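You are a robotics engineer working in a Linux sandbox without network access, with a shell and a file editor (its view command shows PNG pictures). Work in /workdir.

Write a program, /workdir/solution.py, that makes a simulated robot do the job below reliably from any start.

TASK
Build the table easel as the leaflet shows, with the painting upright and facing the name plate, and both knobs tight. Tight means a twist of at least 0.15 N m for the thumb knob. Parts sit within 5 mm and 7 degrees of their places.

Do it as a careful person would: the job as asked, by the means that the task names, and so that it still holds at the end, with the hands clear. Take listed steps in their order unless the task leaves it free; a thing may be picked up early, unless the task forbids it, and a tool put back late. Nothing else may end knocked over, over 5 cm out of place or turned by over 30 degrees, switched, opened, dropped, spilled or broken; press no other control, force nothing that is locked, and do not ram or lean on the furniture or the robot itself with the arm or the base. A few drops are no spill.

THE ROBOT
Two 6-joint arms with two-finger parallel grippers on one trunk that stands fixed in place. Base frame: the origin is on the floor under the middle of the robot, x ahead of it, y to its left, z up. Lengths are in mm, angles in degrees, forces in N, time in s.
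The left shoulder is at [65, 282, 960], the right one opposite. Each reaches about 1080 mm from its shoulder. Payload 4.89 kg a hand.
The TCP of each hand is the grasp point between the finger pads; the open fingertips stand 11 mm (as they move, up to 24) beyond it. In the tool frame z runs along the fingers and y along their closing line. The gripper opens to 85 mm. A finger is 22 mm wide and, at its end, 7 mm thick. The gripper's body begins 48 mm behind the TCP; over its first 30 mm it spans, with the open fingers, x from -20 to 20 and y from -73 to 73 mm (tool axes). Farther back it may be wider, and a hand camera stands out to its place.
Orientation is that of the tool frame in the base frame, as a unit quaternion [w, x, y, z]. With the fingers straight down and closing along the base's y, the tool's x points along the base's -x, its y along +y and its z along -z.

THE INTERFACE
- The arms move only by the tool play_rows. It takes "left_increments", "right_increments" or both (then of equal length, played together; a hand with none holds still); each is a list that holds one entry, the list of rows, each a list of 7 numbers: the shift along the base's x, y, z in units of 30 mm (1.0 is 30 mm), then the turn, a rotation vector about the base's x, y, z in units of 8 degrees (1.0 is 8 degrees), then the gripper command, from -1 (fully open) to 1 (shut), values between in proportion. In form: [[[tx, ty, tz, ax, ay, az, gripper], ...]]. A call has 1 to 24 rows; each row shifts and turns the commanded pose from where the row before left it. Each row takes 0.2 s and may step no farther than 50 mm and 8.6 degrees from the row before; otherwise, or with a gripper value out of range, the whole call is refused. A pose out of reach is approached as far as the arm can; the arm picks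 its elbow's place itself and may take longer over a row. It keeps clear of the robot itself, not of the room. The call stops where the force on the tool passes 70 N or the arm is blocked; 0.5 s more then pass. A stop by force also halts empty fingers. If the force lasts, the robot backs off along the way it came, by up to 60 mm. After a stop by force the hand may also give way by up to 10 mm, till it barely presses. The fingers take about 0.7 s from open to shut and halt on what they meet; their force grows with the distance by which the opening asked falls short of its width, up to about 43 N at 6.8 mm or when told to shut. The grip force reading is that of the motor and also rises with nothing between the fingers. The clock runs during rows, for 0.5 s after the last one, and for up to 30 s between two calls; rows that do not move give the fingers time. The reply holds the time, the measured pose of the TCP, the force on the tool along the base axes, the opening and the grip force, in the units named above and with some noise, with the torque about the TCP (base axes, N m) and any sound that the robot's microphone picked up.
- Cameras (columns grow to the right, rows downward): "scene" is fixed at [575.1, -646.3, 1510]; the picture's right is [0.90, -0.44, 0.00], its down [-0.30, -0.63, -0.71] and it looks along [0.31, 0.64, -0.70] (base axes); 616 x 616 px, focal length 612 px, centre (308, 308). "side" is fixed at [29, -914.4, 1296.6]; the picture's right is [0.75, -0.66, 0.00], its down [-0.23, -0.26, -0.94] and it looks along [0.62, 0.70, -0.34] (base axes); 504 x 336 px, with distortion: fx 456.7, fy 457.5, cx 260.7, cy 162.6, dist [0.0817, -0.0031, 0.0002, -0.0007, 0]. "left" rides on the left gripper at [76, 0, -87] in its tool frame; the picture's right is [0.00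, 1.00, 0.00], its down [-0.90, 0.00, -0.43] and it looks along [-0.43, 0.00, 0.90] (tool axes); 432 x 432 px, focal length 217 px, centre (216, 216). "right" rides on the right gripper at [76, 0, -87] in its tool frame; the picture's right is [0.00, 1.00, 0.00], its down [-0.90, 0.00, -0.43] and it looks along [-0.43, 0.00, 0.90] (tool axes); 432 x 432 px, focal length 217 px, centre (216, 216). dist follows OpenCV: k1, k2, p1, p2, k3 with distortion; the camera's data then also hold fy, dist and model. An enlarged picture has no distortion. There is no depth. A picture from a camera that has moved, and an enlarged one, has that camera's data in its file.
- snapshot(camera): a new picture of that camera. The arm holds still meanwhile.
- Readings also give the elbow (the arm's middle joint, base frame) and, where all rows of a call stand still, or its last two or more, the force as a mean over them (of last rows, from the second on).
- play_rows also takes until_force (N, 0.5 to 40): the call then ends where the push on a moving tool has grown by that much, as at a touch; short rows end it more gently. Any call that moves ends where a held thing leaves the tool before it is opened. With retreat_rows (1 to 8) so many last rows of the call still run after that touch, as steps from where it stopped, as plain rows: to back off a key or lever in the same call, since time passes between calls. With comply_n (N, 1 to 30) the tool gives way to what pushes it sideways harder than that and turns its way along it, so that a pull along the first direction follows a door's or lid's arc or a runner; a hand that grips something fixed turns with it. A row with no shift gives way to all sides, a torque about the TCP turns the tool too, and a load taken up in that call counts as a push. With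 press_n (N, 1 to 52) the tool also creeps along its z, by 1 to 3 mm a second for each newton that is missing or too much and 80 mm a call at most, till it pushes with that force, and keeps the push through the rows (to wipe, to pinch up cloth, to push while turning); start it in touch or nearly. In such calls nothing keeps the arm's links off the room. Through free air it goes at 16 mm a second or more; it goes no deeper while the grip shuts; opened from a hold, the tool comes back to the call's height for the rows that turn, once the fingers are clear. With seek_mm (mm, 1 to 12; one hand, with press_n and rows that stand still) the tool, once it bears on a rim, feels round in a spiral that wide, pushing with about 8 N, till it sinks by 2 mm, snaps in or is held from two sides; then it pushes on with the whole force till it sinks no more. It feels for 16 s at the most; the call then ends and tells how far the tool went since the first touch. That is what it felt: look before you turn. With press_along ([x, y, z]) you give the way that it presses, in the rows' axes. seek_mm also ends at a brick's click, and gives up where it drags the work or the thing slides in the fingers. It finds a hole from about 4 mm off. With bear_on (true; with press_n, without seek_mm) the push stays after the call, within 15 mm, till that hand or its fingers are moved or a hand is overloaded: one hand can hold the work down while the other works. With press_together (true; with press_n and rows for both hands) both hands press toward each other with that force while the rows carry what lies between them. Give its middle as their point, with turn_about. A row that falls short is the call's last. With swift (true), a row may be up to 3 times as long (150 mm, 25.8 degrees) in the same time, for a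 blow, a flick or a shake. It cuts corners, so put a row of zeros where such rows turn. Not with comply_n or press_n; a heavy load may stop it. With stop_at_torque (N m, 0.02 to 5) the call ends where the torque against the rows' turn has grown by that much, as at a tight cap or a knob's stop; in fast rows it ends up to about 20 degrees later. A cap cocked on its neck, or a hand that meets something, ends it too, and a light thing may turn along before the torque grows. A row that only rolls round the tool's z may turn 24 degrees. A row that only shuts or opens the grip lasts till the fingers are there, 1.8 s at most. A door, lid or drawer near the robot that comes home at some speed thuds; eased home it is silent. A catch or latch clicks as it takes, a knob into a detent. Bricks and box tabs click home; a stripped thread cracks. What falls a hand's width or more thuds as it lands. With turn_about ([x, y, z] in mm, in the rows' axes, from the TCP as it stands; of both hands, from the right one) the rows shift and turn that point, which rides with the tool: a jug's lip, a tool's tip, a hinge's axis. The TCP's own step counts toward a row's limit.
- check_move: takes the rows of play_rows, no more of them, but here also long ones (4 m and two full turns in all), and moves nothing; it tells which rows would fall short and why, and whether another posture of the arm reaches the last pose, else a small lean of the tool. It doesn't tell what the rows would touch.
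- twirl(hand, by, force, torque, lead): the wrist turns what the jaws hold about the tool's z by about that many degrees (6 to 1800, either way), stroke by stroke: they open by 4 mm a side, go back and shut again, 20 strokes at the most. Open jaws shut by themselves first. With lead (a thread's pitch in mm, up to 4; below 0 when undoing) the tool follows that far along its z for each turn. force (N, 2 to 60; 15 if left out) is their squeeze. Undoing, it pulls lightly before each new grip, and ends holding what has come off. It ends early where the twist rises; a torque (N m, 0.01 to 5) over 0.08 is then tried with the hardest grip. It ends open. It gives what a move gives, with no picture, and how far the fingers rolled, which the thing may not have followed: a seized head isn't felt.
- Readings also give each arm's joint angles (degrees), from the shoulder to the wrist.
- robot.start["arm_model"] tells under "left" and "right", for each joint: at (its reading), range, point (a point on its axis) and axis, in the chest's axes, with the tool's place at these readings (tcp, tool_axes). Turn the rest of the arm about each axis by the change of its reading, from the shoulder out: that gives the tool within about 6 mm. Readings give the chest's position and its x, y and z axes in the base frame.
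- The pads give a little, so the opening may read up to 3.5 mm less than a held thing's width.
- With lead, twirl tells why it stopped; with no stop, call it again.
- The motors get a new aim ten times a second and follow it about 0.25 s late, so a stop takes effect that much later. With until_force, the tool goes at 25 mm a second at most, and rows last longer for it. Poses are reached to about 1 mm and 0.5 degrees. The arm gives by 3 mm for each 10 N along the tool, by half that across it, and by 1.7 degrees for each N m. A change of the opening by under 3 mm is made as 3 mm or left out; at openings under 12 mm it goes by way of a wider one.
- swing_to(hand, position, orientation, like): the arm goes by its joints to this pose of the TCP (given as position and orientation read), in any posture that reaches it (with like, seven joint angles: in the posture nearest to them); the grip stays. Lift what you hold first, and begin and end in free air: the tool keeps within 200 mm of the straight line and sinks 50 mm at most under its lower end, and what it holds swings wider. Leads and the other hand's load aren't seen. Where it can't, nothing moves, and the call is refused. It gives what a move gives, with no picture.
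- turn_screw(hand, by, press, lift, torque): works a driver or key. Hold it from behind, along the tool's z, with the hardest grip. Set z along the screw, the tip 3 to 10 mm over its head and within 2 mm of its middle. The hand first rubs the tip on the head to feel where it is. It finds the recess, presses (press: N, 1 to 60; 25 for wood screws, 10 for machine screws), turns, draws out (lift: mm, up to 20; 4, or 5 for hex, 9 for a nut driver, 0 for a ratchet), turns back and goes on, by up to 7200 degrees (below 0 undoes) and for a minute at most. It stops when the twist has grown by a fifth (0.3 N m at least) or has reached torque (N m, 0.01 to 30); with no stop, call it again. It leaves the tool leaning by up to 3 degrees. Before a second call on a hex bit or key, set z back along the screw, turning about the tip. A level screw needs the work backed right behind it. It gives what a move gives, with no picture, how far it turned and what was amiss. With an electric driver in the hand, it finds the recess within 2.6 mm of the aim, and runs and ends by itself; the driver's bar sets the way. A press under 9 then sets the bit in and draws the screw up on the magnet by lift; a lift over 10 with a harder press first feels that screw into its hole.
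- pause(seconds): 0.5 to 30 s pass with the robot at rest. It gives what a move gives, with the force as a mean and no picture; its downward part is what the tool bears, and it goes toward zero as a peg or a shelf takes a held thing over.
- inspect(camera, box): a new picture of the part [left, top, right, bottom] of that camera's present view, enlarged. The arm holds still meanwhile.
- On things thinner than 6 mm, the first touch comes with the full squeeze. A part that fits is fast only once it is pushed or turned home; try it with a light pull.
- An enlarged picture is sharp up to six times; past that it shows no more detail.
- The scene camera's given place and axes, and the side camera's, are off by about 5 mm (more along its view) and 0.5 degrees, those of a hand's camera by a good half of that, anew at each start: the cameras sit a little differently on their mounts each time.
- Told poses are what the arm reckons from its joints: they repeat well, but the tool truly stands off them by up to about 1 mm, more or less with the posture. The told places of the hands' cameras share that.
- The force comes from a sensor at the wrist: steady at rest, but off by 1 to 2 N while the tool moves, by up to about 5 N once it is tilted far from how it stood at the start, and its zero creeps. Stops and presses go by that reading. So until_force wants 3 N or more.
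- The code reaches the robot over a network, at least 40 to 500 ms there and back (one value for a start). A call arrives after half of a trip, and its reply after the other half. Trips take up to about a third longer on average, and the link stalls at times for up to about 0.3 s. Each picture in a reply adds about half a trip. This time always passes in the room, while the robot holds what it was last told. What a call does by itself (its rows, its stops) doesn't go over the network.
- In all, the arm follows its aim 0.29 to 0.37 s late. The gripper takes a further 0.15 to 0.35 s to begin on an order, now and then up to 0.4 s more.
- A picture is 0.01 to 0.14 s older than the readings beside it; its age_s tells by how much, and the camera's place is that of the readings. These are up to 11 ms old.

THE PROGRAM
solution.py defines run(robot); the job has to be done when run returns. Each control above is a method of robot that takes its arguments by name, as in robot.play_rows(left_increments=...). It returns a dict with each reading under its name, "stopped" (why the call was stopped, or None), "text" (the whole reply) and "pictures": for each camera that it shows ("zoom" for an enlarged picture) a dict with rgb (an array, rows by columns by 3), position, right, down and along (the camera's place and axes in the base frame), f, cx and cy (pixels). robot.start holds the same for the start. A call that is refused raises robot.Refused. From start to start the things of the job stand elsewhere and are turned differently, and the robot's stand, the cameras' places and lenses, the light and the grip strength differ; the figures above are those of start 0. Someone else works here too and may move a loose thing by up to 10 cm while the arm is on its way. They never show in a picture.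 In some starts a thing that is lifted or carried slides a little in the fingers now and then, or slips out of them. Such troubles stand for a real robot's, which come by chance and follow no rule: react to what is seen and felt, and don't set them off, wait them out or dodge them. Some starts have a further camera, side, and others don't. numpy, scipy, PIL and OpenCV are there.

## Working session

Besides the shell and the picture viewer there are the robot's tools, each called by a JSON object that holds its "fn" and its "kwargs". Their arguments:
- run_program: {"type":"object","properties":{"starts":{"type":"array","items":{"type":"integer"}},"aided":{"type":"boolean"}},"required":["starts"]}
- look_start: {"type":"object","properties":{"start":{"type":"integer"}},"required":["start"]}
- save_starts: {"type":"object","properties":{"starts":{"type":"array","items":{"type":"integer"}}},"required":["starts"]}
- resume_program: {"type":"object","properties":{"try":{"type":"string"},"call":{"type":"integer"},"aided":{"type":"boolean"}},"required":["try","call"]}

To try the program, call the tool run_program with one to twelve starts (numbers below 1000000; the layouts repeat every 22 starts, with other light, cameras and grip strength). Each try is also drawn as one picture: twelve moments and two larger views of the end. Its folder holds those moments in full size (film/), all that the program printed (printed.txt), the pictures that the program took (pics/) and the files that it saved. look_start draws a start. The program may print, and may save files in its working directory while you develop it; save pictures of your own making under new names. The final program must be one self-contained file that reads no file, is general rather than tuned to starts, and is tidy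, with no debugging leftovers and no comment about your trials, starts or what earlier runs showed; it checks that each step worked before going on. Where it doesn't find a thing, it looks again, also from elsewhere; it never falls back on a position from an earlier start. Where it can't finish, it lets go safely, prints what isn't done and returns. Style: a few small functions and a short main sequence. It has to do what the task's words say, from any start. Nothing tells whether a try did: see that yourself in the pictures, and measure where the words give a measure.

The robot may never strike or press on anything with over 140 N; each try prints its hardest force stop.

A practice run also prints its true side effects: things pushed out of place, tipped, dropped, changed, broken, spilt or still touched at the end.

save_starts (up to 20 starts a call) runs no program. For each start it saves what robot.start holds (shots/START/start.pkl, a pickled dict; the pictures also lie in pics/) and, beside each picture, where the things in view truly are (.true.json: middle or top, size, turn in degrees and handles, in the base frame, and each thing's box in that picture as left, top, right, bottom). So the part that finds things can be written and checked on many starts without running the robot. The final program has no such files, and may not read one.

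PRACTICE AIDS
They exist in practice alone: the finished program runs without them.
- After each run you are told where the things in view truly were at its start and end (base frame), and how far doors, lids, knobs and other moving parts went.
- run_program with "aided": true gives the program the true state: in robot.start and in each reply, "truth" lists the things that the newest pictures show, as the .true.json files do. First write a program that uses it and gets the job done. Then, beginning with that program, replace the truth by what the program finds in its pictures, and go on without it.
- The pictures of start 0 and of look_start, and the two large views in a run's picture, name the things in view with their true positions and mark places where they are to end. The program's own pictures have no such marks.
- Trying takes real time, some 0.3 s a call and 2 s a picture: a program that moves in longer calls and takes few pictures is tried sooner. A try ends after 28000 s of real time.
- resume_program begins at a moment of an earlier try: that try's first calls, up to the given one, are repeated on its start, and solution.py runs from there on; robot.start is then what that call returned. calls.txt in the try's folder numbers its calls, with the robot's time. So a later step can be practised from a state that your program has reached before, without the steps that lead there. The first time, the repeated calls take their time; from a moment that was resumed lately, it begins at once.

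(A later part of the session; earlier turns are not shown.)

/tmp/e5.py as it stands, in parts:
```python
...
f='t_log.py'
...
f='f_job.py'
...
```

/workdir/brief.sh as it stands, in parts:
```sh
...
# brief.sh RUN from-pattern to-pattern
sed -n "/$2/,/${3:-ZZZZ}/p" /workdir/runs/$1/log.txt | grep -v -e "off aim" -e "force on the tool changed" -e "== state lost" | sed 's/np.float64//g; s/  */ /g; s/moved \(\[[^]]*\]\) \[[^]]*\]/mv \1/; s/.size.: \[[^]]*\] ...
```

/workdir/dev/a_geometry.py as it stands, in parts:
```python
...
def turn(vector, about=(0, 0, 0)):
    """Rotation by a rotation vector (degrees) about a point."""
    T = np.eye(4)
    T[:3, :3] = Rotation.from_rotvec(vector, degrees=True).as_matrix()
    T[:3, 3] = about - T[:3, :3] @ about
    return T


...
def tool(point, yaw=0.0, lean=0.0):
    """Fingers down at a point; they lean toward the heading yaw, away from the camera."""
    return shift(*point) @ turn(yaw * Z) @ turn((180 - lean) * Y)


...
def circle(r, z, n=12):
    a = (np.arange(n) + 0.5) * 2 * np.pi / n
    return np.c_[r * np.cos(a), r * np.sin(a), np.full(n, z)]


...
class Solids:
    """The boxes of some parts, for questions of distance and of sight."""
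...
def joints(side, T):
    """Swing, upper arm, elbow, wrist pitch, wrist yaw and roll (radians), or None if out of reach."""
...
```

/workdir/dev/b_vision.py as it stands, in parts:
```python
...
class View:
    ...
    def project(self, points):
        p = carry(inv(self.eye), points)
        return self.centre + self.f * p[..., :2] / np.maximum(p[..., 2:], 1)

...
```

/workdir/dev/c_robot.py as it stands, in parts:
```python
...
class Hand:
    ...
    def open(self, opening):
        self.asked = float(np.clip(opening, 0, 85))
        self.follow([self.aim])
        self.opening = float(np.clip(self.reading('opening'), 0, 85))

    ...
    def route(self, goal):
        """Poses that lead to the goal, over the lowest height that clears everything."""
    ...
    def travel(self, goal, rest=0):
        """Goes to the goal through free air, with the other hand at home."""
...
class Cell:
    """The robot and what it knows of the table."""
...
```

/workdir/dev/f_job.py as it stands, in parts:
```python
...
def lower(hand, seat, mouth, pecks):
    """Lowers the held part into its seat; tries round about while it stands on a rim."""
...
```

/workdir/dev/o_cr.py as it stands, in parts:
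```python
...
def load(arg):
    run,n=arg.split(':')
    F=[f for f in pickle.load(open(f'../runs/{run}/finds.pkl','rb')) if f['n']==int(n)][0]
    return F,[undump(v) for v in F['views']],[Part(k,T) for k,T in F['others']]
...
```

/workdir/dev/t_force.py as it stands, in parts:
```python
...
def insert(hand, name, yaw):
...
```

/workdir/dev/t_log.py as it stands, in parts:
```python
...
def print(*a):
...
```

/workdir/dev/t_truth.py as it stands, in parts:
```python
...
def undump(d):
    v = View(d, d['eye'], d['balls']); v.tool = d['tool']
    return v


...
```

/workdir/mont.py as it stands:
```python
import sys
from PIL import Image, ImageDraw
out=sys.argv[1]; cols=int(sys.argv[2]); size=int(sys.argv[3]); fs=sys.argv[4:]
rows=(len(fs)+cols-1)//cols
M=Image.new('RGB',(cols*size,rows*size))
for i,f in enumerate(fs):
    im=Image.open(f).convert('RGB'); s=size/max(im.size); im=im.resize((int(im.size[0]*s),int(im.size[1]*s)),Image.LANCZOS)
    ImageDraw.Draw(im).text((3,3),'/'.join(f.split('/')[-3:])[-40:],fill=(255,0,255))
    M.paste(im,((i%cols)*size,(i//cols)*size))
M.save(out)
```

```bash
cd /workdir; echo "#### 137"; sed -n '/fit#96/,$p' runs/028_start137/log.txt | sed 's/np.float64//g; s/  */ /g' | cut -c1-190 | head -60; echo "#### 135"; sed -n '/find#94/,$p' runs/028_start135/log.txt | sed 's/np.float64//g; s/  */ /g' | cut -c1-190 | head -40
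```

```text
#### 137
 fit#96 [528] t=1540 slide painting q=0.91 moved [1.79 0.41 0.66] [-0.15 -0.1 -1.07] err [0.66 0.05 0.52] yaw 55.1/55.0 z[740.0, 746.0]
 [529] off aim [ 1.48 -0.02 -0.58] [ 0.01 -0.28 -0.17] rest 1 {'press_n': 10, 'press_along': [0, 0, -1]} F [4.3, -0.7, 8.6]
 fit#97 [530] t=1544 slide painting q=0.98 moved [-1.26 -2.27 0.62] [-0.09 -0.03 -0.07] err [0.01 0.79 0.59] yaw 80.1/80.0 z[740.0, 746.0]
 [531] off aim [ 0.81 -0.42 2.11] [-0.05 -0.32 -0.04] rest 1 {'press_n': 10, 'press_along': [0, 0, -1]} F [-1.0, -1.3, 17.7]
 fit#98 [532] t=1548 slide painting q=0.99 moved [ 0.27 -0.57 -0.18] [-0.06 -0.03 -1.56] err [-0.14 0.4 -0.21] yaw 84.6/85.0 z[740.0, 746.0]
 [533] stop: stopped in row 1 (right hand): the held thing left the tool; the comma F [0.6, 0.0, -0.8] M [0.0, 0.12, 0.01] op 80.5
 find#99 [542] near painting at [ 592. -396.] -> tilt 90 q 0.62 err [-0.2 -0.4 0. ] true ([592.0, -396.0, 743.0], 90, 740.0) cpu 49
 pick painting right lean 90 w 6 cost 25.4 at [ 636.59 -400.71 743. ] 85
 [543] off aim [64.97 27.7 55.2 ] [8.99 4.17 3.84] rest 2 {} F [2.1, -5.7, -3.0]
 [544] off aim [64.17 27.5 54. ] [8.87 4.21 3.73] rest 2 {} F [2.5, -5.7, -3.0]
 fit#100 [545] t=1603 locate painting q=1.00 moved [-0.83 0.06 -0. ] [ 0. -0. -0.03] err [-1.04 -0.33 -0. ] yaw 84.5/85.0 z[740.0, 746.0]
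 [546] off aim [64.07 26.87 53.1 ] [8.88 4.21 3.76] rest 2 {} F [2.1, -5.5, -2.8]
 fit#101 [547] t=1605 take painting q=0.97 moved [ 0.41 -0.01 0.01] [0.07 0.03 0.14] err [-0.64 -0.45 0.04] yaw 84.6/85.0 z[740.0, 746.0]
 [548] off aim [64.23 28.06 53.36] [8.8 4.18 3.62] rest 1 {} F [1.2, -5.7, -2.8]
 [549] off aim [63.83 27.35 53.68] [8.8 4.18 3.62] rest 1 {'until_force': 8} F [1.5, -5.6, -2.4]
 [550] off aim [63.73 27.35 53.68] [8.8 4.18 3.62] rest 0 {} F [1.5, -5.6, -3.1]
 [551] off aim [63.83 27.35 53.68] [8.8 4.18 3.62] rest 0 {} F [1.4, -5.5, -2.6]
 [552] off aim [65.08 27.86 53.55] [8.87 4.04 3.62] rest 0 {} F [2.1, -6.0, -2.2]
Trying again: the fingers missed the painting.
 [553] off aim [64.1 27.6 53.9] [ 8.6 -3.67 -5.05] rest 0 {} F [0.5, 0.1, -1.0]
 [554] off aim [64.4 27.6 53.8] [ 8.6 -3.56 -4.93] rest 0 {} F [0.5, 0.0, -1.0]
 TILTED {'name': 'panel painting', 'centre': [596.0, -399.0, 743.0], 'size': [130.0, 6.0, 90.0], 'yaw': 84.0, 'tilt': 90, 'foot_top_z': [740.0, 746.0]}
 TILTED {'name': 'thumb knob', 'centre': [954.0, -224.0, 753.0], 'size': [27.0, 27.0, 20.0], 'yaw': -70.0, 'tilt': 90, 'foot_top_z': [736.0, 770.0]}
== state lost102 call 557 t 1623.7
 [565] off aim [64.5 27.4 53.7] [ 8.79 -3.74 -4.09] rest 2 {} F [-0.4, -0.9, -1.5]
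 stock [((343.1), 'painting'), ((3.8), 'knob 2'), ((2.0), 'panel block'), ((1.6), 'plate')] 16 table [ 577.5 -557.5 1011.05 697.5 ]
 find#103 [581] far painting at [ 648. -396.] -> tilt 90 q 0.82 err [-0.1 0. 0. ] true ([596.0, -399.0, 743.0], 90, 740.0) cpu 37
 [589] off aim [-1.32 -0.07 -0.17] [0.11 0.23 0.11] rest 2 {} F [0.3, -0.4, -0.6]
 find#104 [590] near painting at [ 596. -399.] -> tilt 90 q 0.61 err [0. 0. 0.] true ([596.0, -399.0, 743.0], 90, 740.0) cpu 42
 pick painting right lean 90 w 6 cost 25.5 at [ 640.76 -403.68 743. ] 84
 [591] off aim [63.85 26.92 54.9 ] [8.5 4.06 4.39] rest 2 {} F [2.3, -5.2, -3.1]
 [592] off aim [63.05 26.52 53.5 ] [8.49 3.87 3.77] rest 2 {} F [2.1, -5.4, -2.3]
 fit#105 [593] t=1773 locate painting q=1.00 moved [ 0.37 -0.03 0. ] [-0. 0. 0.01] err [0.37 0. 0. ] yaw 84.0/84.0 z[740.0, 746.0]
 [594] off aim [62.41 26.71 53.2 ] [8.49 3.87 3.75] rest 2 {} F [1.7, -5.2, -2.9]
 fit#106 [595] t=1775 take painting q=0.98 moved [-0.96 -0.05 -0.03] [0.02 0.02 0.1 ] err [-0.59 -0.12 -0.01] yaw 84.1/84.0 z[740.0, 746.0]
 [596] off aim [61.88 26.51 53.49] [8.47 3.86 3.66] rest 1 {} F [1.3, -5.0, -3.4]
 [597] off aim [62.39 26.44 53.3 ] [8.51 3.97 3.62] rest 1 {'until_force': 8} F [1.3, -5.2, -2.5]
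 [598] off aim [62.39 26.44 53.3 ] [8.51 3.97 3.62] rest 0 {} F [1.6, -5.4, -2.7]
 [599] off aim [62.39 26.44 53.4 ] [8.51 3.97 3.62] rest 0 {} F [1.6, -5.1, -2.8]
 [600] off aim [62.78 27.04 53.59] [8.51 3.97 3.62] rest 0 {} F [2.6, -5.9, -2.5]
Trying again: the fingers missed the painting.
 [601] off aim [62.1 26.8 53.1] [ 8.03 -3.67 -4.25] rest 0 {} F [0.3, -0.2, -1.1]
 [602] off aim [62.2 26.8 53.1] [ 8.03 -3.67 -4.25] rest 0 {} F [0.3, -0.3, -1.3]
 TILTED {'name': 'panel painting', 'centre': [601.0, -402.0, 743.0], 'size': [130.0, 6.0, 90.0], 'yaw': 84.0, 'tilt': 90, 'foot_top_z': [740.0, 746.0]}
 TILTED {'name': 'thumb knob', 'centre': [954.0, -224.0, 753.0], 'size': [27.0, 27.0, 20.0], 'yaw': -70.0, 'tilt': 90, 'foot_top_z': [736.0, 770.0]}
== state lost107 call 605 t 1792.6
 [613] off aim [62.3 27.1 52.9] [ 8.43 -3.62 -3.77] rest 2 {} F [-0.2, -0.2, -1.3]
 stock [((339.1), 'painting'), ((3.4), 'knob 2'), ((1.3), 'ledge'), ((1.1), 'rail')] 16 table [ 577.5 -557.5 1011.05 697.5 ]
 [620] off aim [-0.6 -0.08 0.7 ] [-0.11 -0.23 0.34] rest 2 {} F [0.7, -0.4, -0.2]
 [622] off aim [-0.1 0.32 0.8 ] [-0.19 0.13 0.36] rest 2 {} F [0.0, -0.4, -0.7]
 find#108 [629] far painting at [ 648. -399.] -> tilt 90 q 0.83 err [-0.5 0. 0. ] true ([601.0, -402.0, 743.0], 90, 740.0) cpu 33
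 [630] off aim [-0.1 0.05 0.56] [-0.3 -0.07 0.29] rest 2 {} F [0.6, -1.6, -1.7]
 [637] off aim [-0.6 -0.85 0.86] [-0.11 -0.34 0.23] rest 2 {} F [0.6, -0.3, -0.4]
 find#109 [638] near painting at [ 600. -402.] -> tilt 90 q 0.67 err [-0.2 -0.2 0. ] true ([601.0, -402.0, 743.0], 90, 740.0) cpu 43
== state reloc109 call 638 t 1907.1
 relocate painting tilt 90 -> slide cpu 2
 slide painting right 2 steps [ 601. -402. 743.] -> [ 593. -401. 743.] turn [-0. -0. 6.] cpu 0
 [639] off aim [-0.74 -0.42 0.81] [-0.24 -0.1 0.32] rest 2 {} F [-0.1, 0.3, -0.3]
 fit#110 [640] t=1940 locate painting q=0.97 moved [ 0.93 0.24 -0.49] [0.15 0.69 0.06] err [0.77 0.01 0.07] yaw 83.8/84.0 z[740.0, 746.0]
 [642] stop: stopped in row 5 (right hand): the force on the tool changed by as muc F [0.4, -0.7, 0.6] M [0.11, 0.02, 0.04] op 80.5
#### 135
 find#94 [529] near painting at [709. 232.] -> tilt 90 q 0.42 err [-1.7 0.3 0. ] true ([711.0, 232.0, 743.0], 90, 740.0) cpu 43
== state reloc94 call 529 t 1641.5
 relocate painting tilt 90 -> slide cpu 1
 slide painting right 11 steps [709. 232. 743.] -> [629. 234. 743.] turn [0. 0. 0.] cpu 0
 [531] off aim [-175.22 63.45 186.41] [ 37.47 2.96 -174.9 ] rest 2 {} F [-0.6, 2.1, -0.4]
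 [533] off aim [-1.12 0.85 -1.39] [ 0.23 -0.11 0.22] rest 2 {} F [-0.5, 0.2, 0.4]
 fit#95 [534] t=1682 locate painting q=0.99 moved [ 2.73 0.69 -0.46] [ 0.04 0.09 -0.32] err [ 1.04 1.19 -0.39] yaw -86.2/-86.0 z[740.0, 746.0]
 [535] off aim [-0.76 1.32 -1. ] [ 0.19 -0.19 -0.03] rest 1 {} F [-0.5, -0.1, 0.4]
 [536] stop: stopped in row 5 (right hand): the force on the tool changed by as muc F [-0.4, 0.3, 1.7] M [-0.06, -0.03, 0.02] op 80.0
 [536] off aim [-1.16 0.72 0. ] [ 0.08 -0.08 -0.03] rest 0 {'until_force': 5} F [-0.4, 0.3, 1.7]
 [537] off aim [0.57 1.48 0.21] [-0.1 -0.35 -0.01] rest 1 {'press_n': 10, 'press_along': [0, 0, -1]} F [1.1, -0.3, 12.0]
 fit#96 [538] t=1689 slide painting q=0.98 moved [ 2.75 1.01 -0.69] [-0.1 0.29 0.24] err [ 1.59 0.75 -0.45] yaw -85.6/-85.0 z[740.0, 746.0]
 [539] off aim [ 0.93 1.73 -0.03] [ 0.03 -0.16 0.23] rest 1 {'press_n': 10, 'press_along': [0, 0, -1]} F [3.6, 1.2, 9.5]
 fit#97 [540] t=1692 slide painting q=0.96 moved [ 1.23 0.78 -0.81] [-0.23 0.3 0.27] err [ 1.16 1.19 -0.56] yaw -85.6/-85.0 z[740.0, 746.0]
 [541] off aim [ 1.33 1.5 -0.56] [-0.18 -0.55 0.04] rest 1 {'press_n': 10, 'press_along': [0, 0, -1]} F [4.6, 1.1, 10.7]
 fit#98 [542] t=1695 slide painting q=0.92 moved [ 0.98 -0.36 0.63] [-0.08 -1. -0.29] err [ 1.93 0.33 -0.15] yaw -86.2/-86.0 z[739.0, 747.0]
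 [543] stop: stopped in row 4 (right hand): the held thing left the tool; the comma F [-0.6, 0.3, -0.1] M [-0.05, -0.06, 0.0] op 80.0
 [544] heard: ['heard: thud, thud, thud']
 [547] off aim [ 0.19 -1.21 -0.63] [-0.14 0.29 0.09] rest 2 {} F [-1.0, 0.7, 0.9]
 [549] off aim [ 0.59 -1.11 -0.43] [ 0.12 -0.01 0.19] rest 2 {} F [-1.2, -0.1, -0.6]
 [554] off aim [ 0.09 0.39 -0.93] [0.58 0.15 0.01] rest 2 {} F [-1.7, -2.5, -0.2]
 [555] off aim [-0.21 0.49 -0.43] [-0.3 -0.18 0.29] rest 2 {} F [-1.1, -2.2, 0.0]
 find#99 [556] near painting at [630. 234.] -> None true ([29.0, 514.0, 45.0], 0, 0.0) cpu 73
Trying again: the painting did not stay where it was put.
== state lost100 call 561 t 1765.5
 [564] off aim [ 0.1 -1.3 -0.6] [0.11 0.19 0.12] rest 2 {} F [0.0, 0.6, 0.4]
 [566] off aim [ 0. -1.2 -0.1] [0.11 0.19 0.12] rest 2 {} F [-0.5, 0.7, 0.7]
 [569] off aim [ 0.3 -0.4 0.2] [-0.47 -0.16 0.32] rest 2 {} F [-0.8, 0.3, 0.0]
 [571] off aim [ 0.2 -0.3 0.4] [-0.47 -0.16 0.32] rest 2 {} F [-0.4, 0.0, -0.3]
 [573] off aim [0.6 0.3 0.1] [-0.47 -0.16 0.32] rest 2 {} F [-0.7, 0.1, 0.0]
 stock [((1341.9), 'painting'), ((4.0), 'post 2'), ((2.7), 'knob 1'), ((2.3), 'ledge')] 16 table [ 612.5 -560. 1046.46 695. ]
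 [576] off aim [ 0.3 -0.73 -0.9 ] [-0.34 0.11 -0.23] rest 2 {} F [0.0, 0.8, 0.3]
 [578] off aim [-0.7 -0.93 -0.7 ] [-0.09 0.18 -0.14] rest 2 {} F [-0.5, 0.0, 0.7]
 [580] off aim [-0.1 -1.23 -1. ] [-0.03 -0.16 -0.11] rest 2 {} F [0.2, 0.9, 0.5]
 [581] off aim [0.2 0.07 0.3 ] [0.12 0.23 0.37] rest 2 {} F [0.0, 0.6, 0.9]
 find#101 [584] far painting at [682. 234.] -> None true ([29.0, 514.0, 45.0], 0, 0.0) cpu 71
 [585] off aim [ 0.28 -0.42 0.5 ] [0.04 0.29 0.36] rest 2 {} F [-0.7, 0.5, 1.3]
 [588] off aim [ 0.28 0.38 -0.2 ] [-0.7 -0.07 -0.04] rest 2 {} F [-1.0, 1.2, -0.1]
 find#102 [594] far painting at [ 895. -189.] -> tilt 159 q 0.73 err [ 978.8 -663. 740. ] true ([29.0, 514.0, 45.0], 0, 0.0) cpu 75
 [595] off aim [ 0.55 -1. 0.57] [-0.02 0.04 0.11] rest 2 {} F [-1.3, 1.3, 0.0]
```

```bash
cd /workdir/dev; cat build.sh t_truth.py t_log.py t_job.py; cat ed.py; python3 -c "
import pickle; d=pickle.load(open('tables.pkl','rb')); print(type(d), d if len(str(d))<1500 else str(d)[:1500])"; cat ../start0/pics/000_scene.true.json 2>/dev/null | head -30; ls ../start0/pics ../shots/0
```

```text
#!/bin/bash
cd /workdir/dev; cat [a-h]_*.py "$@" > ../solution.py; python -m py_compile ../solution.py && wc -l ../solution.py


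NAMES = {'easel base': 'base', 'easel post': 'post', 'collar': 'collar', 'easel ledge': 'ledge', 'panel painting': 'painting',
         'clamp bar': 'bar', 'top rail': 'rail', 'sun crest': 'crest', 'stamped name plate': 'plate', 'thumb knob': 'knob',
         'post block': 'post block', 'panel block': 'panel block'}


def true_parts(things):
    parts = {}
    for t in things:
        kind = NAMES.get(t['name'])
        if kind:
            name = kind
            if kind in ('post', 'collar', 'knob'):
                name = kind + (' 2' if kind + ' 1' in parts else ' 1')
            parts[name] = Part(kind, shift(*t['centre'][:2], t['foot_top_z'][0]) @ turn((t['yaw'] + 15 * (kind == 'knob')) * Z))
    if 'panel block' not in parts and 'plate' in parts and 'painting' in parts:
        parts['panel block'] = Part('panel block', shift(*(parts['plate'].at() + parts['painting'].at())[:2] / 2, 740) @ turn(heading(parts['plate'].T) * Z))
    if 'post block' not in parts and 'crest' in parts:
        parts['post block'] = Part('post block', shift(*parts['crest'].at()[:2], 740) @ turn(heading(parts['crest'].T) * Z))
    return parts


def dump(view):
    return dict(rgb=view.rgb, eye=view.eye, balls=view.balls, f=view.f, cx=view.centre[0] + .5, cy=view.centre[1] + .5, tool=getattr(view, 'tool', None))


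def undump(d):
    v = View(d, d['eye'], d['balls']); v.tool = d['tool']
    return v


def overlay(view, parts, others=(), scale=1, color=(0, 255, 0)):
    im = cv2.resize(view.rgb, None, fx=scale, fy=scale, interpolation=cv2.INTER_CUBIC)
    for p in parts:
        pts, _ = visible_edges(p, view, [o for o in others if o is not p])
        for u, v in (view.project(pts) + .5) * scale - .5:
            cv2.circle(im, (int(round(u * 16)), int(round(v * 16))), 12, color, -1, cv2.LINE_AA, 4)
    return im


def restore(cell, st):
    cell.parts = {n: Part(k, T) for n, (k, T) in st['parts'].items()}
    cell.table, cell.seated = st['table'], list(st['seated'])
    Solids.front = cell.table[0, 0]
    for h, d in zip(cell.hands, st['hands']):
        for k, v in d.items():
            setattr(h, k, v)


import pickle, time as _time
np.set_printoptions(precision=2, suppress=True, linewidth=170)
_print, _log = print, []


def print(*a):
    text = ' '.join(map(str, a))
    if not _log:
        _log.append(open('log.txt', 'w'))
    _log[0].write(text + '\n'); _log[0].flush()
    if text.startswith(('Trying', 'Not done', 'The easel')):
        _print(text[:200])


DEV = dict(truth={}, n=0, cell=None, depth=0, fits=[], calls=0)


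def _true_of(part):
    best = None
    for t in DEV['truth'].values():
        if NAMES.get(t['name']) == part.kind:
            d = norm(np.array(t['centre']) - part.middle())
            if best is None or d < best[0]:
                best = (d, t)


class Spy:
    def __init__(self, robot):
        self._r, self.start, self.Refused = robot, robot.start, robot.Refused
        self._note(robot.start)

    def _note(self, reply):
        if reply.get('truth'):
            DEV['truth'] = dict(enumerate(reply['truth']))

    def __getattr__(self, name):
        def call(**kw):
            reply = getattr(self._r, name)(**kw)
            DEV['calls'] += 1
            self._note(reply)
            if reply.get('stopped'):
                h = 'left' if 'left_increments' in kw or kw.get('hand') == 'left' else 'right'
                print('      [%d] stop:' % DEV['calls'], reply['stopped'][:70], 'F', reply.get(h + '_force'), 'M', reply.get(h + '_moment'), 'op', reply.get(h + '_opening'))
            if name == 'twirl':
                print('   twirl', reply['fingers rolled'], reply['strokes'], reply['stopped'], reply['time_s'], reply[kw['hand'] + '_position'])
            if 'sound' in reply.get('text', '').lower() or 'thud' in reply.get('text', ''):
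                print('      [%d] heard:' % DEV['calls'], [l for l in reply['text'].splitlines() if 'sound' in l.lower() or 'thud' in l])
            return reply
        return call


_fit = fit


def fit(part, views, others, freedoms, *a, **kw):
    before = part.T
    q = _fit(part, views, others, freedoms, *a, **kw)
    import sys
    caller = sys._getframe(1).f_code.co_name
    if caller == '<genexpr>': caller = sys._getframe(2).f_code.co_name
    if caller == 'refit':
        caller = sys._getframe(2).f_code.co_name
        d, r = gap(before, part.T)
        t = _true_of(part)
        err = (part.middle() - t['centre']) if t else None
        DEV['n'] += 1
        print('    fit#%d [%d] t=%.0f %s %s q=%.2f moved' % (DEV['n'], DEV['calls'], DEV['cell'].readings.get('time_s', 0), caller, part.kind, q), d, r, 'err', err, t and 'yaw %.1f/%s z%s' % (heading(part.T), t['yaw'], t['foot_top_z']))
        im = overlay(views[0], [part], others, 2 if views[0].rgb.shape[0] < 500 else 1)
        cv2.imwrite('f%03d_%s.jpg' % (DEV['n'], part.kind.replace(' ', '')), im[:, :, ::-1])
        DEV['fits'].append(dict(n=DEV['n'], caller=caller, kind=part.kind, before=before, after=part.T, q=q, views=[dump(v) for v in views],
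                                others=[(o.kind, o.T) for o in others], freedoms=np.array(freedoms), truth=t))
    return q


def save_state(cell, tag):
    state = dict(parts={n: (p.kind, p.T) for n, p in cell.parts.items()}, table=cell.table, seated=list(cell.seated), calls=DEV['calls'], start={k: v for k, v in cell.robot.start.items()},
                 hands=[dict(aim=h.aim, lens=h.lens, mount=h.mount, opening=h.opening, asked=h.asked, picture={k: v for k, v in h.picture.items()}) for h in cell.hands])
    pickle.dump(state, open('state_%s.pkl' % tag.replace(' ', ''), 'wb'))
    print('== state', tag, 'call', DEV['calls'], 't', cell.readings.get('time_s'))


_follow = Hand.follow


def _logged_follow(self, poses, rest=0, **options):
    r = _follow(self, poses, rest, **options)
    d, w = gap(self.aim, self.pose())
    if (norm(d) > 1.2 or norm(w) > 0.4) and (rest or options) or norm(d) > 6:
        print('      [%d] off aim' % DEV['calls'], d, w, 'rest', rest, options, 'F', self.reading('force'))
    return r


Hand.follow = _logged_follow


_peck, _install, _take_stock, _pick, _drag, _see, _choose = peck, install, take_stock, pick, drag, see_through, choose_site


def peck(hand, above, seat):
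    h = _peck(hand, above, seat)
    print('   peck above seat %.1f' % (h - seat[2, 3]))
    return h


_shortfall = shortfall


def shortfall(hand, seat):
    h = _shortfall(hand, seat)
    print('   shortfall %.1f' % h)
    return h


def pick(hand, part, grip):
    print('  pick', part.kind, hand.name, 'lean', 180 - _tilt(part.T @ grip.T), 'w', round(grip.width), 'cost %.1f' % grip.cost, 'at', part.at(), round(heading(part.T)))
    return _pick(hand, part, grip)


def drag(cell, part, goal):
    print('  drag', part.kind, part.at(), round(heading(part.T)), '->', goal[:2, 3], round(heading(goal)))
    return _drag(cell, part, goal)


def take_stock(cell, strays=()):
    DEV['n'] += 1
    if cell.parts:
        cv2.imwrite('f%03d_lost.jpg' % DEV['n'], cell.look().rgb[:, :, ::-1])
        for t in DEV['truth'].values():
            if t['name'] in NAMES and (t.get('tilt') or 0) > 3:
                print('   TILTED', t)
        save_state(cell, 'lost%d' % DEV['n'])
    try:
        _take_stock(cell, strays)
    finally:
        errs = [(round(norm(p.middle() - _true_of(p)['centre']), 1), n) for n, p in cell.parts.items() if _true_of(p)]
        print('  stock', sorted(errs)[::-1][:4], len(cell.parts), 'table', None if cell.table is None else cell.table.ravel())


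def see_through(cell, step, *names):
    _see(cell, step, *names)
    save_state(cell, names[0] if names else 'site')


_find_fallen, _plan_relocation, _put_down = find_fallen, plan_relocation, put_down
DEV['finds'] = []


def _tilt(T):
    return round(float(np.degrees(np.arccos(np.clip(T[2, 2], -1, 1)))))


def find_fallen(last, guesses, views, centre, others, slack):
    t0 = _time.process_time()
    ts = [t for t in DEV['truth'].values() if NAMES.get(t['name']) == last.kind and all(norm(o.middle() - t['centre']) > 8 for o in others if o.kind == last.kind)]
    t = ts[0] if ts else None
    gen = _find_fallen(last, guesses, views, centre, others, slack)
    while True:
        part = next(gen, None)
        DEV['n'] += 1
        print('  find#%d [%d] %s %s at' % (DEV['n'], DEV['calls'], 'far' if slack else 'near', last.kind), centre[:2].round(), '->', part and 'tilt %d q %.2f err %s' % (_tilt(part.T), match(part, views, others), t and (part.middle() - t['centre']).round(1)),
              'true', t and (t['centre'], t.get('tilt'), t['foot_top_z'][0]), 'cpu %.0f' % (_time.process_time() - t0))
        cv2.imwrite('f%03d_find.jpg' % DEV['n'], np.hstack([overlay(v, [part] if part else [], others) for v in views])[:, :, ::-1])
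        DEV['finds'].append(dict(n=DEV['n'], kind=last.kind, last=last.T, guesses=guesses, views=[dump(v) for v in views], centre=centre, others=[(o.kind, o.T) for o in others], t=t, found=part and part.T, slack=slack))
        pickle.dump(DEV['finds'], open('finds.pkl', 'wb'))
        if part is None:
            return
        yield part


_plan_shove = plan_shove


def plan_shove(cell, part):
    t0 = _time.process_time()
    r = _plan_shove(cell, part)
    print('  shove', part.kind, r and (r[0].name, r[1][:3, 3].round(), r[2].round()), 'cpu %.0f' % (_time.process_time() - t0))
    return r


def plan_relocation(cell, name, site, lane):
    t0 = _time.process_time()
    save_state(cell, 'reloc%d' % DEV['n'])
    spot, hand, grip = _plan_relocation(cell, name, site, lane)
    print('  relocate', name, 'tilt', _tilt(cell.parts[name].T), '->', 'slide' if spot is None else (_tilt(spot), spot[:3, 3].round()), 'cpu %.0f' % (_time.process_time() - t0))
    return spot, hand, grip


_plan_slide = plan_slide


def plan_slide(cell, part, path):
    t0 = _time.process_time()
    r = _plan_slide(cell, part, path)
    print('  slide', part.kind, r[1].name, len(r[0]), 'steps', part.middle().round(), '->', Part(part.kind, r[0][-1]).middle().round(), 'turn', gap(part.T, r[0][-1])[1].round(), 'cpu %.0f' % (_time.process_time() - t0))
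    return r


_run, _Cell = run, Cell


class Cell(_Cell):
    def __init__(self, robot):
        super().__init__(robot)
        DEV['cell'] = self


def run(robot):
    try:
        _run(Spy(robot))
    except BaseException:
        import traceback
        print(traceback.format_exc())
        raise
    finally:
        pickle.dump(DEV['fits'], open('fits.pkl', 'wb'))
def sub(f, old, new, n=1):
    s=open(f).read()
    assert s.count(old)>=1, (f, old)
    open(f,'w').write(s.replace(old,new) if n==0 else s.replace(old,new,n))
def between(f, a, b, new):
    s=open(f).read(); i=s.index(a); j=s.index(b,i) if b else len(s)
    open(f,'w').write(s[:i]+new+s[j:])
<class 'dict'> {0: array([[ 577.5       , -555.        ],
       [1045.22506627,  695.        ]]), 1: array([[ 577.5, -505. ],
       [1000. ,  697.5]]), 2: array([[ 577.5       , -505.        ],
       [1016.67223291,  697.5       ]]), 3: array([[ 612.5       , -555.        ],
       [1045.78226236,  697.5       ]]), 4: array([[ 575.        , -520.        ],
       [1001.46711468,  697.5       ]]), 8: array([[ 577.5       , -605.        ],
       [1011.07198627,  645.        ]]), 12: array([[ 577.5, -555. ],
       [1000. ,  695. ]]), 13: array([[ 575.        , -607.5       ],
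       [1006.22536887,  675.        ]]), 14: array([[ 575.        , -677.5       ],
       [1010.24909696,  595.        ]]), 16: array([[ 577.5, -700. ],
       [1000. ,  545. ]]), 18: array([[ 577.5       , -655.        ],
       [1089.03542792,  595.        ]]), 19: array([[ 577.5, -700. ],
       [1000. ,  545. ]])}
../shots/0:
pics
start.pkl

../start0/pics:
000_left.json
000_left.png
000_right.json
000_right.png
000_scene.json
000_scene.png
000_side.json
000_side.png
```

```bash
cd /workdir/dev; cat > t_x.py <<'EOF'

def run(robot):
    cell = Cell(robot)
    cell.table = np.array([(577.5, -555), (1045, 695)]); Solids.front = 577.5
    out = []
    for hand in cell.hands:
        hand.travel(hand.home)
    hand = cell.hands[1]
    shown = 0
    for y, phi, roll in product((-550, -400, -250, -100, 50, 200), (-45, -20, 0, 20, 45), (90, -90)):
        T = tool((560, y, 743), phi, 90) @ turn(roll * Z)
        q = joints(hand.side, T)
        if q is None:
            out.append((y, phi, roll, None, 'model: no')); continue
        try:
            path = hand.route(T)
        except Trouble:
            out.append((y, phi, roll, None, 'no route')); continue
        k = len(path) // 22 + 1
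        path = [hand.aim] + path[:-1][k - 1::k] + [T]
        rows = [[*(d / 30).tolist(), *(r / 8).tolist(), -1] for d, r in map(gap, path, path[1:])]
        try:
            text = robot.check_move(right_increments=[rows])['text']
        except robot.Refused as e:
            text = 'refused ' + str(e)
        out.append((y, phi, roll, np.degrees(q).round().tolist(), len(rows), text))
    with open('probe.txt', 'w') as f:
        for o in out:
            f.write(str(o) + '\n')
EOF
./build.sh t_x.py
```

```text
1856 ../solution.py
```

{"fn": "run_program", "kwargs": {"starts": [0], "aided": true}}

```text
start 0: the program ran to its end; ended at 19 s after 30 calls; force stops 0; side effects: none; picture: runs/029_start0/film.png
truly, at the start (base frame, mm): easel base middle [882.0, 116.0, 755.0], turned 172.0 degrees; easel post middle [880.0, 378.0, 839.0], turned -78.0 degrees; collar middle [870.0, 474.0, 750.0], turned -88.0 degrees; easel post middle [903.0, 271.0, 839.0], turned -78.0 degrees; collar middle [1027.0, 270.0, 750.0], turned 158.0 degrees; easel ledge middle [695.0, 127.0, 749.0], turned -77.0 degrees; panel painting middle [789.0, -150.0, 791.0], turned -114.0 degrees; clamp bar middle [676.0, 407.0, 748.0], turned 75.0 degrees; top rail middle [805.0, -345.0, 746.0], turned 9.0 degrees; sun crest middle [892.0, 325.0, 787.0], turned -78.0 degrees; stamped name plate middle [725.0, -122.0, 765.0], turned -114.0 degrees; thumb knob middle [937.0, -51.0, 750.0], turned -79.0 degrees; thumb knob middle [633.0, -197.0, 750.0], turned -1.0 degrees; post block middle [892.0, 325.0, 753.0], turned -78.0 degrees; panel block middle [757.0, -136.0, 749.0], turned -114.0 degrees
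truly, at the end (base frame, mm): easel base middle [882.0, 116.0, 755.0], turned 172.0 degrees; easel post middle [880.0, 378.0, 839.0], turned -78.0 degrees; collar middle [870.0, 474.0, 750.0], turned -88.0 degrees; easel post middle [903.0, 271.0, 839.0], turned -78.0 degrees; collar middle [1027.0, 270.0, 750.0], turned 158.0 degrees; easel ledge middle [695.0, 127.0, 749.0], turned -77.0 degrees; panel painting middle [789.0, -150.0, 791.0], turned -114.0 degrees; clamp bar middle [676.0, 407.0, 748.0], turned 75.0 degrees; top rail middle [805.0, -345.0, 746.0], turned 9.0 degrees; sun crest middle [892.0, 325.0, 787.0], turned -78.0 degrees; stamped name plate middle [725.0, -122.0, 765.0], turned -114.0 degrees; thumb knob middle [937.0, -51.0, 750.0], turned -79.0 degrees; thumb knob middle [633.0, -197.0, 750.0], turned -1.0 degrees
```

```bash
cd /workdir/runs/029_start0; ls; grep -v "model: no" probe.txt | cut -c1-330 | head -8; echo; python3 - <<'EOF'
import ast
for l in open('probe.txt'):
    o=ast.literal_eval(l)
    if o[3] is None: print(o[:3],o[4]); continue
    t=o[5]
    print(o[:5], t[:110].replace('\n',' '))
EOF
```

```text
calls.txt
film
film.png
pics
printed.txt
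probe.txt
solution.py
(-550, -45, 90, [-17.0, 82.0, 115.0, 90.0, -28.0, 90.0], 12, 'right hand would fall short: row 11, 12 (row 11: joint 4 at its end (1 is at the shoulder); short by 46.0 mm and 11.0 degrees; another posture of the arm reaches the last pose)')
(-550, -45, -90, [-17.0, 82.0, 115.0, 90.0, -28.0, -90.0], 18, 'right hand would fall short: row 15, 16, 17 (row 15: joint 4 at its end (1 is at the shoulder); short by 24.0 mm and 4.0 degrees; another posture of the arm reaches the last pose)')
(-550, 0, 90, None, 'no route')
(-550, 0, -90, None, 'no route')
(-400, -45, 90, [10.0, 81.0, 109.0, 90.0, -55.0, 90.0], 12, 'right hand would fall short: row 11, 12 (row 11: joint 4 at its end (1 is at the shoulder); short by 12.0 mm and 3.0 degrees; another posture of the arm reaches the last pose)')
(-400, -45, -90, [10.0, 81.0, 109.0, 90.0, -55.0, -90.0], 18, 'right hand would fall short: row 16, 17 (row 16: joint 4 at its end (1 is at the shoulder); short by 40.0 mm and 1.0 degrees; another posture of the arm reaches the last pose)')
(-400, -20, 90, None, 'no route')
(-400, -20, -90, None, 'no route')

(-550, -45, 90, [-17.0, 82.0, 115.0, 90.0, -28.0, 90.0], 12) right hand would fall short: row 11, 12 (row 11: joint 4 at its end (1 is at the shoulder); short by 46.0 mm a
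(-550, -45, -90, [-17.0, 82.0, 115.0, 90.0, -28.0, -90.0], 18) right hand would fall short: row 15, 16, 17 (row 15: joint 4 at its end (1 is at the shoulder); short by 24.0 
(-550, -20, 90) model: no
(-550, -20, -90) model: no
(-550, 0, 90) no route
(-550, 0, -90) no route
(-550, 20, 90) model: no
(-550, 20, -90) model: no
(-550, 45, 90) model: no
(-550, 45, -90) model: no
(-400, -45, 90, [10.0, 81.0, 109.0, 90.0, -55.0, 90.0], 12) right hand would fall short: row 11, 12 (row 11: joint 4 at its end (1 is at the shoulder); short by 12.0 mm a
(-400, -45, -90, [10.0, 81.0, 109.0, 90.0, -55.0, -90.0], 18) right hand would fall short: row 16, 17 (row 16: joint 4 at its end (1 is at the shoulder); short by 40.0 mm a
(-400, -20, 90) no route
(-400, -20, -90) no route
(-400, 0, 90) model: no
(-400, 0, -90) model: no
(-400, 20, 90) model: no
(-400, 20, -90) model: no
(-400, 45, 90) model: no
(-400, 45, -90) model: no
(-250, -45, 90) model: no
(-250, -45, -90) model: no
(-250, -20, 90, [22.0, 81.0, 110.0, 90.0, -42.0, 90.0], 12) right hand would fall short: row 10, 11, 12 (row 10: joint 4 at its end (1 is at the shoulder); short by 10.0 
(-250, -20, -90, [22.0, 81.0, 110.0, 90.0, -42.0, -90.0], 18) right hand would fall short: row 16, 17, 18 (row 16: joint 4 at its end (1 is at the shoulder); short by 20.0 
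(-250, 0, 90, [8.0, 84.0, 118.0, 90.0, -8.0, 90.0], 21) right hand would fall short: row 18, 19, 20 (row 18: joint 4 at its end (1 is at the shoulder); short by 31.0 
(-250, 0, -90, [8.0, 84.0, 118.0, 90.0, -8.0, -90.0], 19) right hand would fall short: row 16, 17, 18, 19 (row 16: joint 4 at its end (1 is at the shoulder); short by 2
(-250, 20, 90) no route
(-250, 20, -90) no route
(-250, 45, 90) model: no
(-250, 45, -90) model: no
(-100, -45, 90) model: no
(-100, -45, -90) model: no
(-100, -20, 90, [40.0, 80.0, 93.0, 90.0, -60.0, 90.0], 12) every row is in reach
(-100, -20, -90, [40.0, 80.0, 93.0, 90.0, -60.0, -90.0], 20) every row is in reach
(-100, 0, 90, [32.0, 80.0, 104.0, 90.0, -32.0, 90.0], 11) right hand would fall short: row 11 (row 11: joint 4 at its end (1 is at the shoulder); short by 24.0 mm and 0
(-100, 0, -90, [32.0, 80.0, 104.0, 90.0, -32.0, -90.0], 19) right hand would fall short: row 19 (row 19: joint 4 at its end (1 is at the shoulder); short by 23.0 mm and 0
(-100, 20, 90, [19.0, 81.0, 111.0, 90.0, 1.0, 90.0], 20) right hand would fall short: row 18, 19 (row 18: joint 4 at its end (1 is at the shoulder); short by 40.0 mm a
(-100, 20, -90, [19.0, 81.0, 111.0, 90.0, 1.0, -90.0], 21) right hand would fall short: row 18, 19, 20 (row 18: joint 4 at its end (1 is at the shoulder); short by 11.0 
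(-100, 45, 90, [3.0, 81.0, 111.0, 90.0, 42.0, 90.0], 19) right hand would fall short: row 17, 18, 19 (row 17: joint 4 at its end (1 is at the shoulder); short by 32.0 
(-100, 45, -90, [3.0, 81.0, 111.0, 90.0, 42.0, -90.0], 12) right hand would fall short: row 11, 12 (row 11: joint 4 at its end (1 is at the shoulder); short by 56.0 mm a
(50, -45, 90) model: no
(50, -45, -90) model: no
(50, -20, 90) model: no
(50, -20, -90) model: no
(50, 0, 90, [47.0, 82.0, 84.0, 90.0, -47.0, 90.0], 12) every row is in reach
(50, 0, -90, [47.0, 82.0, 84.0, 90.0, -47.0, -90.0], 11) every row is in reach
(50, 20, 90, [39.0, 80.0, 95.0, 90.0, -19.0, 90.0], 21) every row is in reach
(50, 20, -90, [39.0, 80.0, 95.0, 90.0, -19.0, -90.0], 21) every row is in reach
(50, 45, 90, [25.0, 80.0, 99.0, 90.0, 20.0, 90.0], 20) every row is in reach
(50, 45, -90, [25.0, 80.0, 99.0, 90.0, 20.0, -90.0], 12) every row is in reach
(200, -45, 90) model: no
(200, -45, -90) model: no
(200, -20, 90) model: no
(200, -20, -90) model: no
(200, 0, 90, [56.0, 90.0, 53.0, 90.0, -56.0, 90.0], 13) every row is in reach
(200, 0, -90, [56.0, 90.0, 53.0, 90.0, -56.0, -90.0], 14) every row is in reach
(200, 20, 90, [50.0, 85.0, 71.0, 90.0, -30.0, 90.0], 13) every row is in reach
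(200, 20, -90, [50.0, 85.0, 71.0, 90.0, -30.0, -90.0], 13) every row is in reach
(200, 45, 90, [40.0, 82.0, 80.0, 90.0, 5.0, 90.0], 12) every row is in reach
(200, 45, -90, [40.0, 82.0, 80.0, 90.0, 5.0, -90.0], 12) every row is in reach
```

```bash
cd /workdir; python3 - <<'EOF'
import pickle
s=pickle.load(open('shots/0/start.pkl','rb'))
for h in ('left','right'):
    m=s['arm_model'][h]
    for j in (m['joints'] if isinstance(m,dict) and 'joints' in m else m): print(h, j if not isinstance(j,dict) else (j['at'],j['range']))
EOF
ls shots | tr '\n' ' '; python3 - <<'EOF'
import json,glob
d=json.load(open(sorted(glob.glob('/workdir/shots/3/pics/*scene.true.json'))[0]))
for t in (d if isinstance(d,list) else d.get('things',d)): print(t if 'table' in str(t).lower() or 'leaf' in str(t).lower() else '', end='')
EOF
```

```text
left at
left range
left point
left axis
left slides
left tcp
left tool_axes
right at
right range
right point
right axis
right slides
right tcp
right tool_axes
0 1 10 11 12 13 14 15 16 17 18 19 2 3 4 5 6 7 8 9 
```

```bash
cd /workdir; python3 - <<'EOF'
import pickle
s=pickle.load(open('shots/0/start.pkl','rb'))
for h in ('left','right'):
    m=s['arm_model'][h]
    print(m['at']); print(m['range'])
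print([k for k in s])
EOF
cat shots/3/pics/000_scene.true.json | head -c 900; python3 mont.py /tmp/m.png 2 600 shots/3/pics/000_scene.png shots/0/pics/000_scene.png; ls runs/028_start135/*find.jpg | tail -40 | head -3
```

```text
[-2.06, 12.88, 0.0, 95.88, 108.82, 89.92, -2.02]
[[-170.0, 170.0], [-95.0, 112.0], [0.0, 0.0], [2.0, 164.0], [-66.0, 273.0], [-170.0, 170.0], [-175.0, 175.0]]
[13.24, 4.5, 0.0, 95.86, 100.38, 90.07, 13.27]
[[-170.0, 170.0], [-95.0, 112.0], [0.0, 0.0], [2.0, 164.0], [-66.0, 273.0], [-170.0, 170.0], [-175.0, 175.0]]
['stopped', 'text', 'time_s', 'left_position', 'left_orientation', 'left_force', 'left_moment', 'left_opening', 'left_finger_force', 'left_joint angles', 'left_elbow', 'right_position', 'right_orientation', 'right_force', 'right_moment', 'right_opening', 'right_finger_force', 'right_joint angles', 'right_elbow', 'chest position', 'chest axes', 'pictures', 'arm_model']
{"time_s": 0.0, "things": [{"name": "easel base", "centre": [811.0, 48.0, 755.0], "size": [230.0, 110.0, 30.0], "yaw": -77.0, "tilt": 0, "foot_top_z": [740.0, 770.0], "box": [197, 263, 322, 375]}, {"name": "easel post", "centre": [911.0, 403.0, 839.0], "size": [14.0, 14.0, 186.0], "yaw": -96.0, "tilt": 0, "foot_top_z": [746.0, 932.0], "box": [220, 118, 234, 187]}, {"name": "collar", "centre": [713.0, 397.0, 750.0], "size": [28.0, 28.0, 20.0], "yaw": -68.0, "tilt": 0, "foot_top_z": [740.0, 760.0], "box": [134, 211, 154, 230]}, {"name": "easel post", "centre": [899.0, 293.0, 839.0], "size": [14.0, 14.0, 186.0], "yaw": -96.0, "tilt": 0, "foot_top_z": [746.0, 932.0], "box": [237, 150, 251, 220]}, {"name": "collar", "centre": [701.0, 260.0, 750.0], "size": [28.0, 28.0, 20.0], "yaw": -85.0, "tilt": 0, "foot_top_z": [740.0, 760.0], "box": [152, 255, 172, 275]}, {"name": "easel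 ledge", "centre":runs/028_start135/f072_find.jpg
runs/028_start135/f076_find.jpg
runs/028_start135/f079_find.jpg
```

View /tmp/m.png

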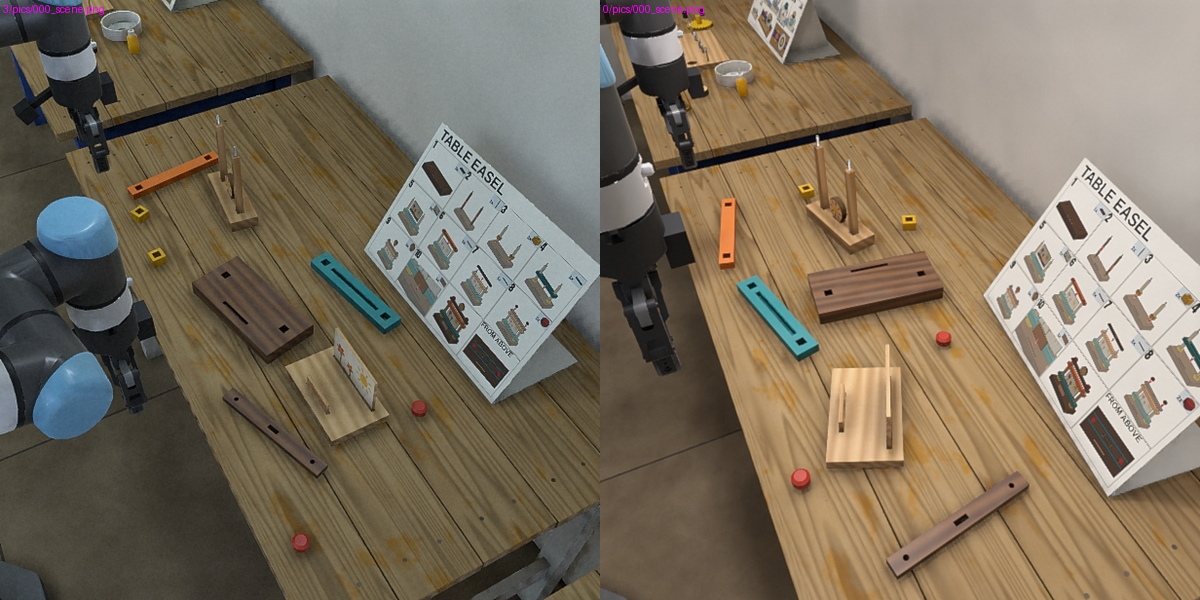

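```bash
cd /workdir/dev; cat lib.py | head -40; cat > /tmp/e.py <<'EOF'
import sys; sys.path.insert(0,'/workdir/dev')
from lib import *
fits=pickle.load(open('/workdir/runs/028_start135/fits.pkl','rb'))
ims=[]
for f in fits:
    if f['n'] in (95,97,98):
        v=undump(f['views'][0]); im=cv2.resize(v.rgb,None,fx=1.5,fy=1.5)
        for x,c in ((612.5,(0,255,0)),(625,(255,0,0))):
            p=v.project(np.array([(x,y,740) for y in range(100,400,4)]))*1.5
            for u,w in p: cv2.circle(im,(int(u),int(w)),1,c,-1)
        ims.append(im); print(v.tool[:3,3], v.tool[:3,2], v.tool[:3,1])
cv2.imwrite('/tmp/m.png',np.hstack(ims)[:,:,::-1])
EOF
python3 /tmp/e.py
```

```text
import glob, os
_d=os.path.dirname(os.path.abspath(__file__))
for _f in sorted(glob.glob(_d+'/[a-h]_*.py'))+[_d+'/t_truth.py']:
    exec(compile(open(_f).read(),_f,'exec'))
import pickle, time
from PIL import Image
np.set_printoptions(precision=2,suppress=True,linewidth=160)
def sheet(ims,cols,f='/tmp/m.png'):
    h=max(i.shape[0] for i in ims); w=max(i.shape[1] for i in ims)
    M=np.zeros((-(-len(ims)//cols)*h,cols*w,3),'u1')
    for k,i in enumerate(ims): M[k//cols*h:k//cols*h+i.shape[0],k%cols*w:k%cols*w+i.shape[1]]=i
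    Image.fromarray(M).save(f)
class _R: pass
def load_state(f):
    st=pickle.load(open(f,'rb')); r=_R(); r.start=pickle.load(open(_d+'/../shots/0/start.pkl','rb'))
    cell=Cell(r); restore(cell,st); return cell
[710.29 233.65 787.77] [ 0.  0. -1.] [ 0.07 -1.   -0.  ]
[644.91 236.87 758.93] [ 0.01  0.   -1.  ] [ 0.07 -1.   -0.  ]
[628.36 234.65 759.12] [ 0.02  0.   -1.  ] [ 0.06 -1.   -0.  ]
```

View /tmp/m.png

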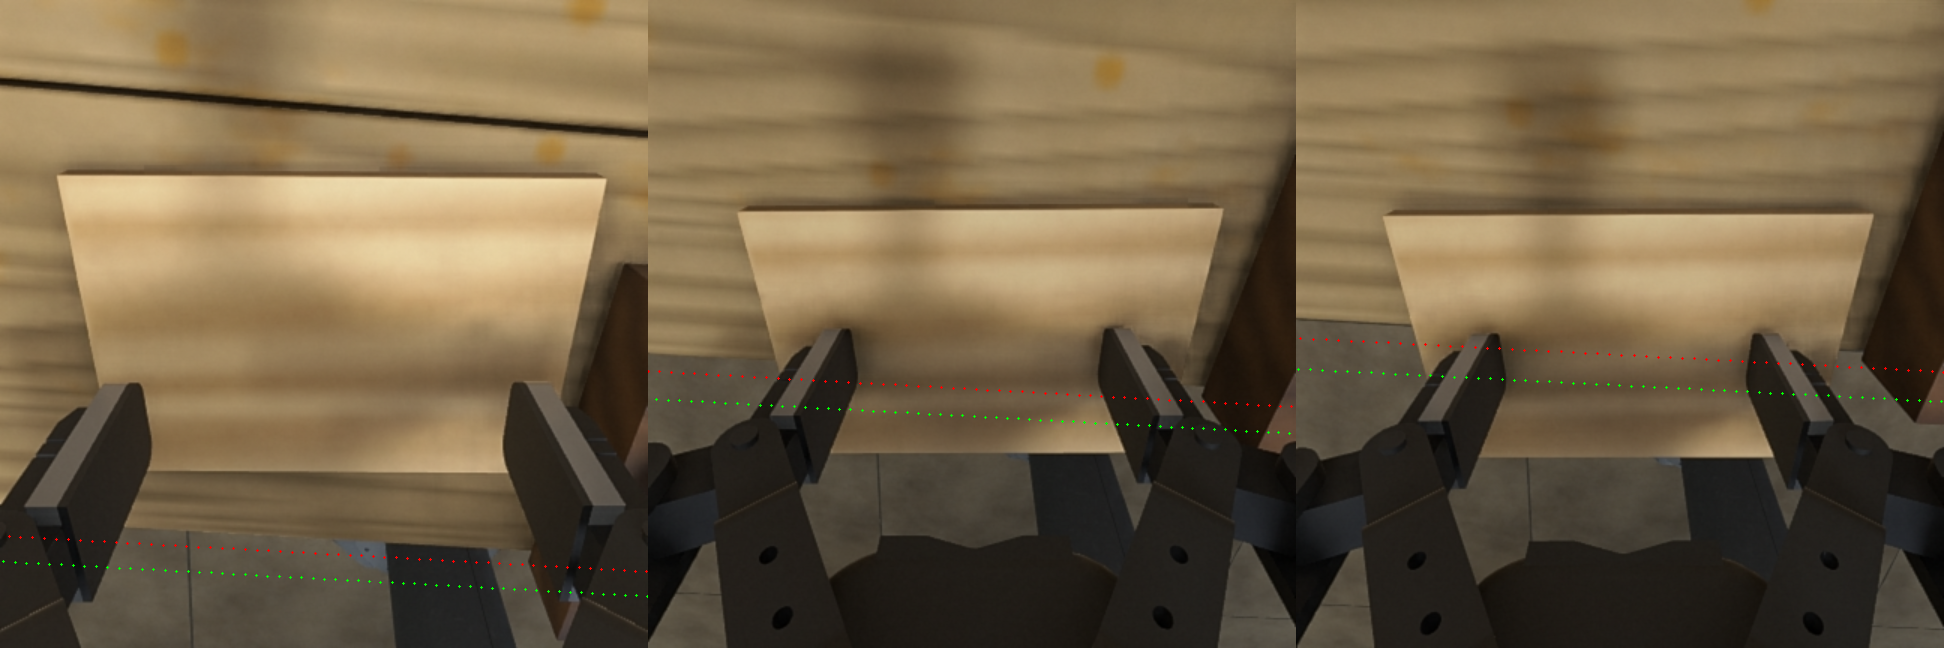

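```bash
cd /workdir/dev; cat o_tab.py; ls ../runs | head -40 | tr '\n' ' '
```

```text
from lib import *
S=(44,23,46,25,48,30,34,35,14,16,18,19); T={}
for s in S:
    D=pickle.load(open(f'../runs/015_start{s}/data.pkl','rb'))
    V=[undump(d) for d in D['survey']]; O=Overhead(V); P=true_parts(D['truth'])
    e=table_extent(O,P.values()); pts=np.vstack([p.points() for p in P.values()])
    print(s%22,e.ravel(),pts.min(0)[:2],pts.max(0)[:2]); T[s%22]=e
pickle.dump(T,open('tables.pkl','wb'))
002_start0 003_start0 004_start8 005_start13 006_start22 007_start0 007_start12 007_start3 007_start4 008_start0 009_start0 010_start0 011_start0 012_start0 013_start0 014_start1 014_start2 015_start14 015_start16 015_start18 015_start19 015_start23 015_start25 015_start30 015_start34 015_start35 015_start44 015_start46 015_start48 016_start10 016_start11 016_start15 016_start17 016_start5 016_start6 016_start66 016_start67 016_start69 016_start7 016_start84 
```

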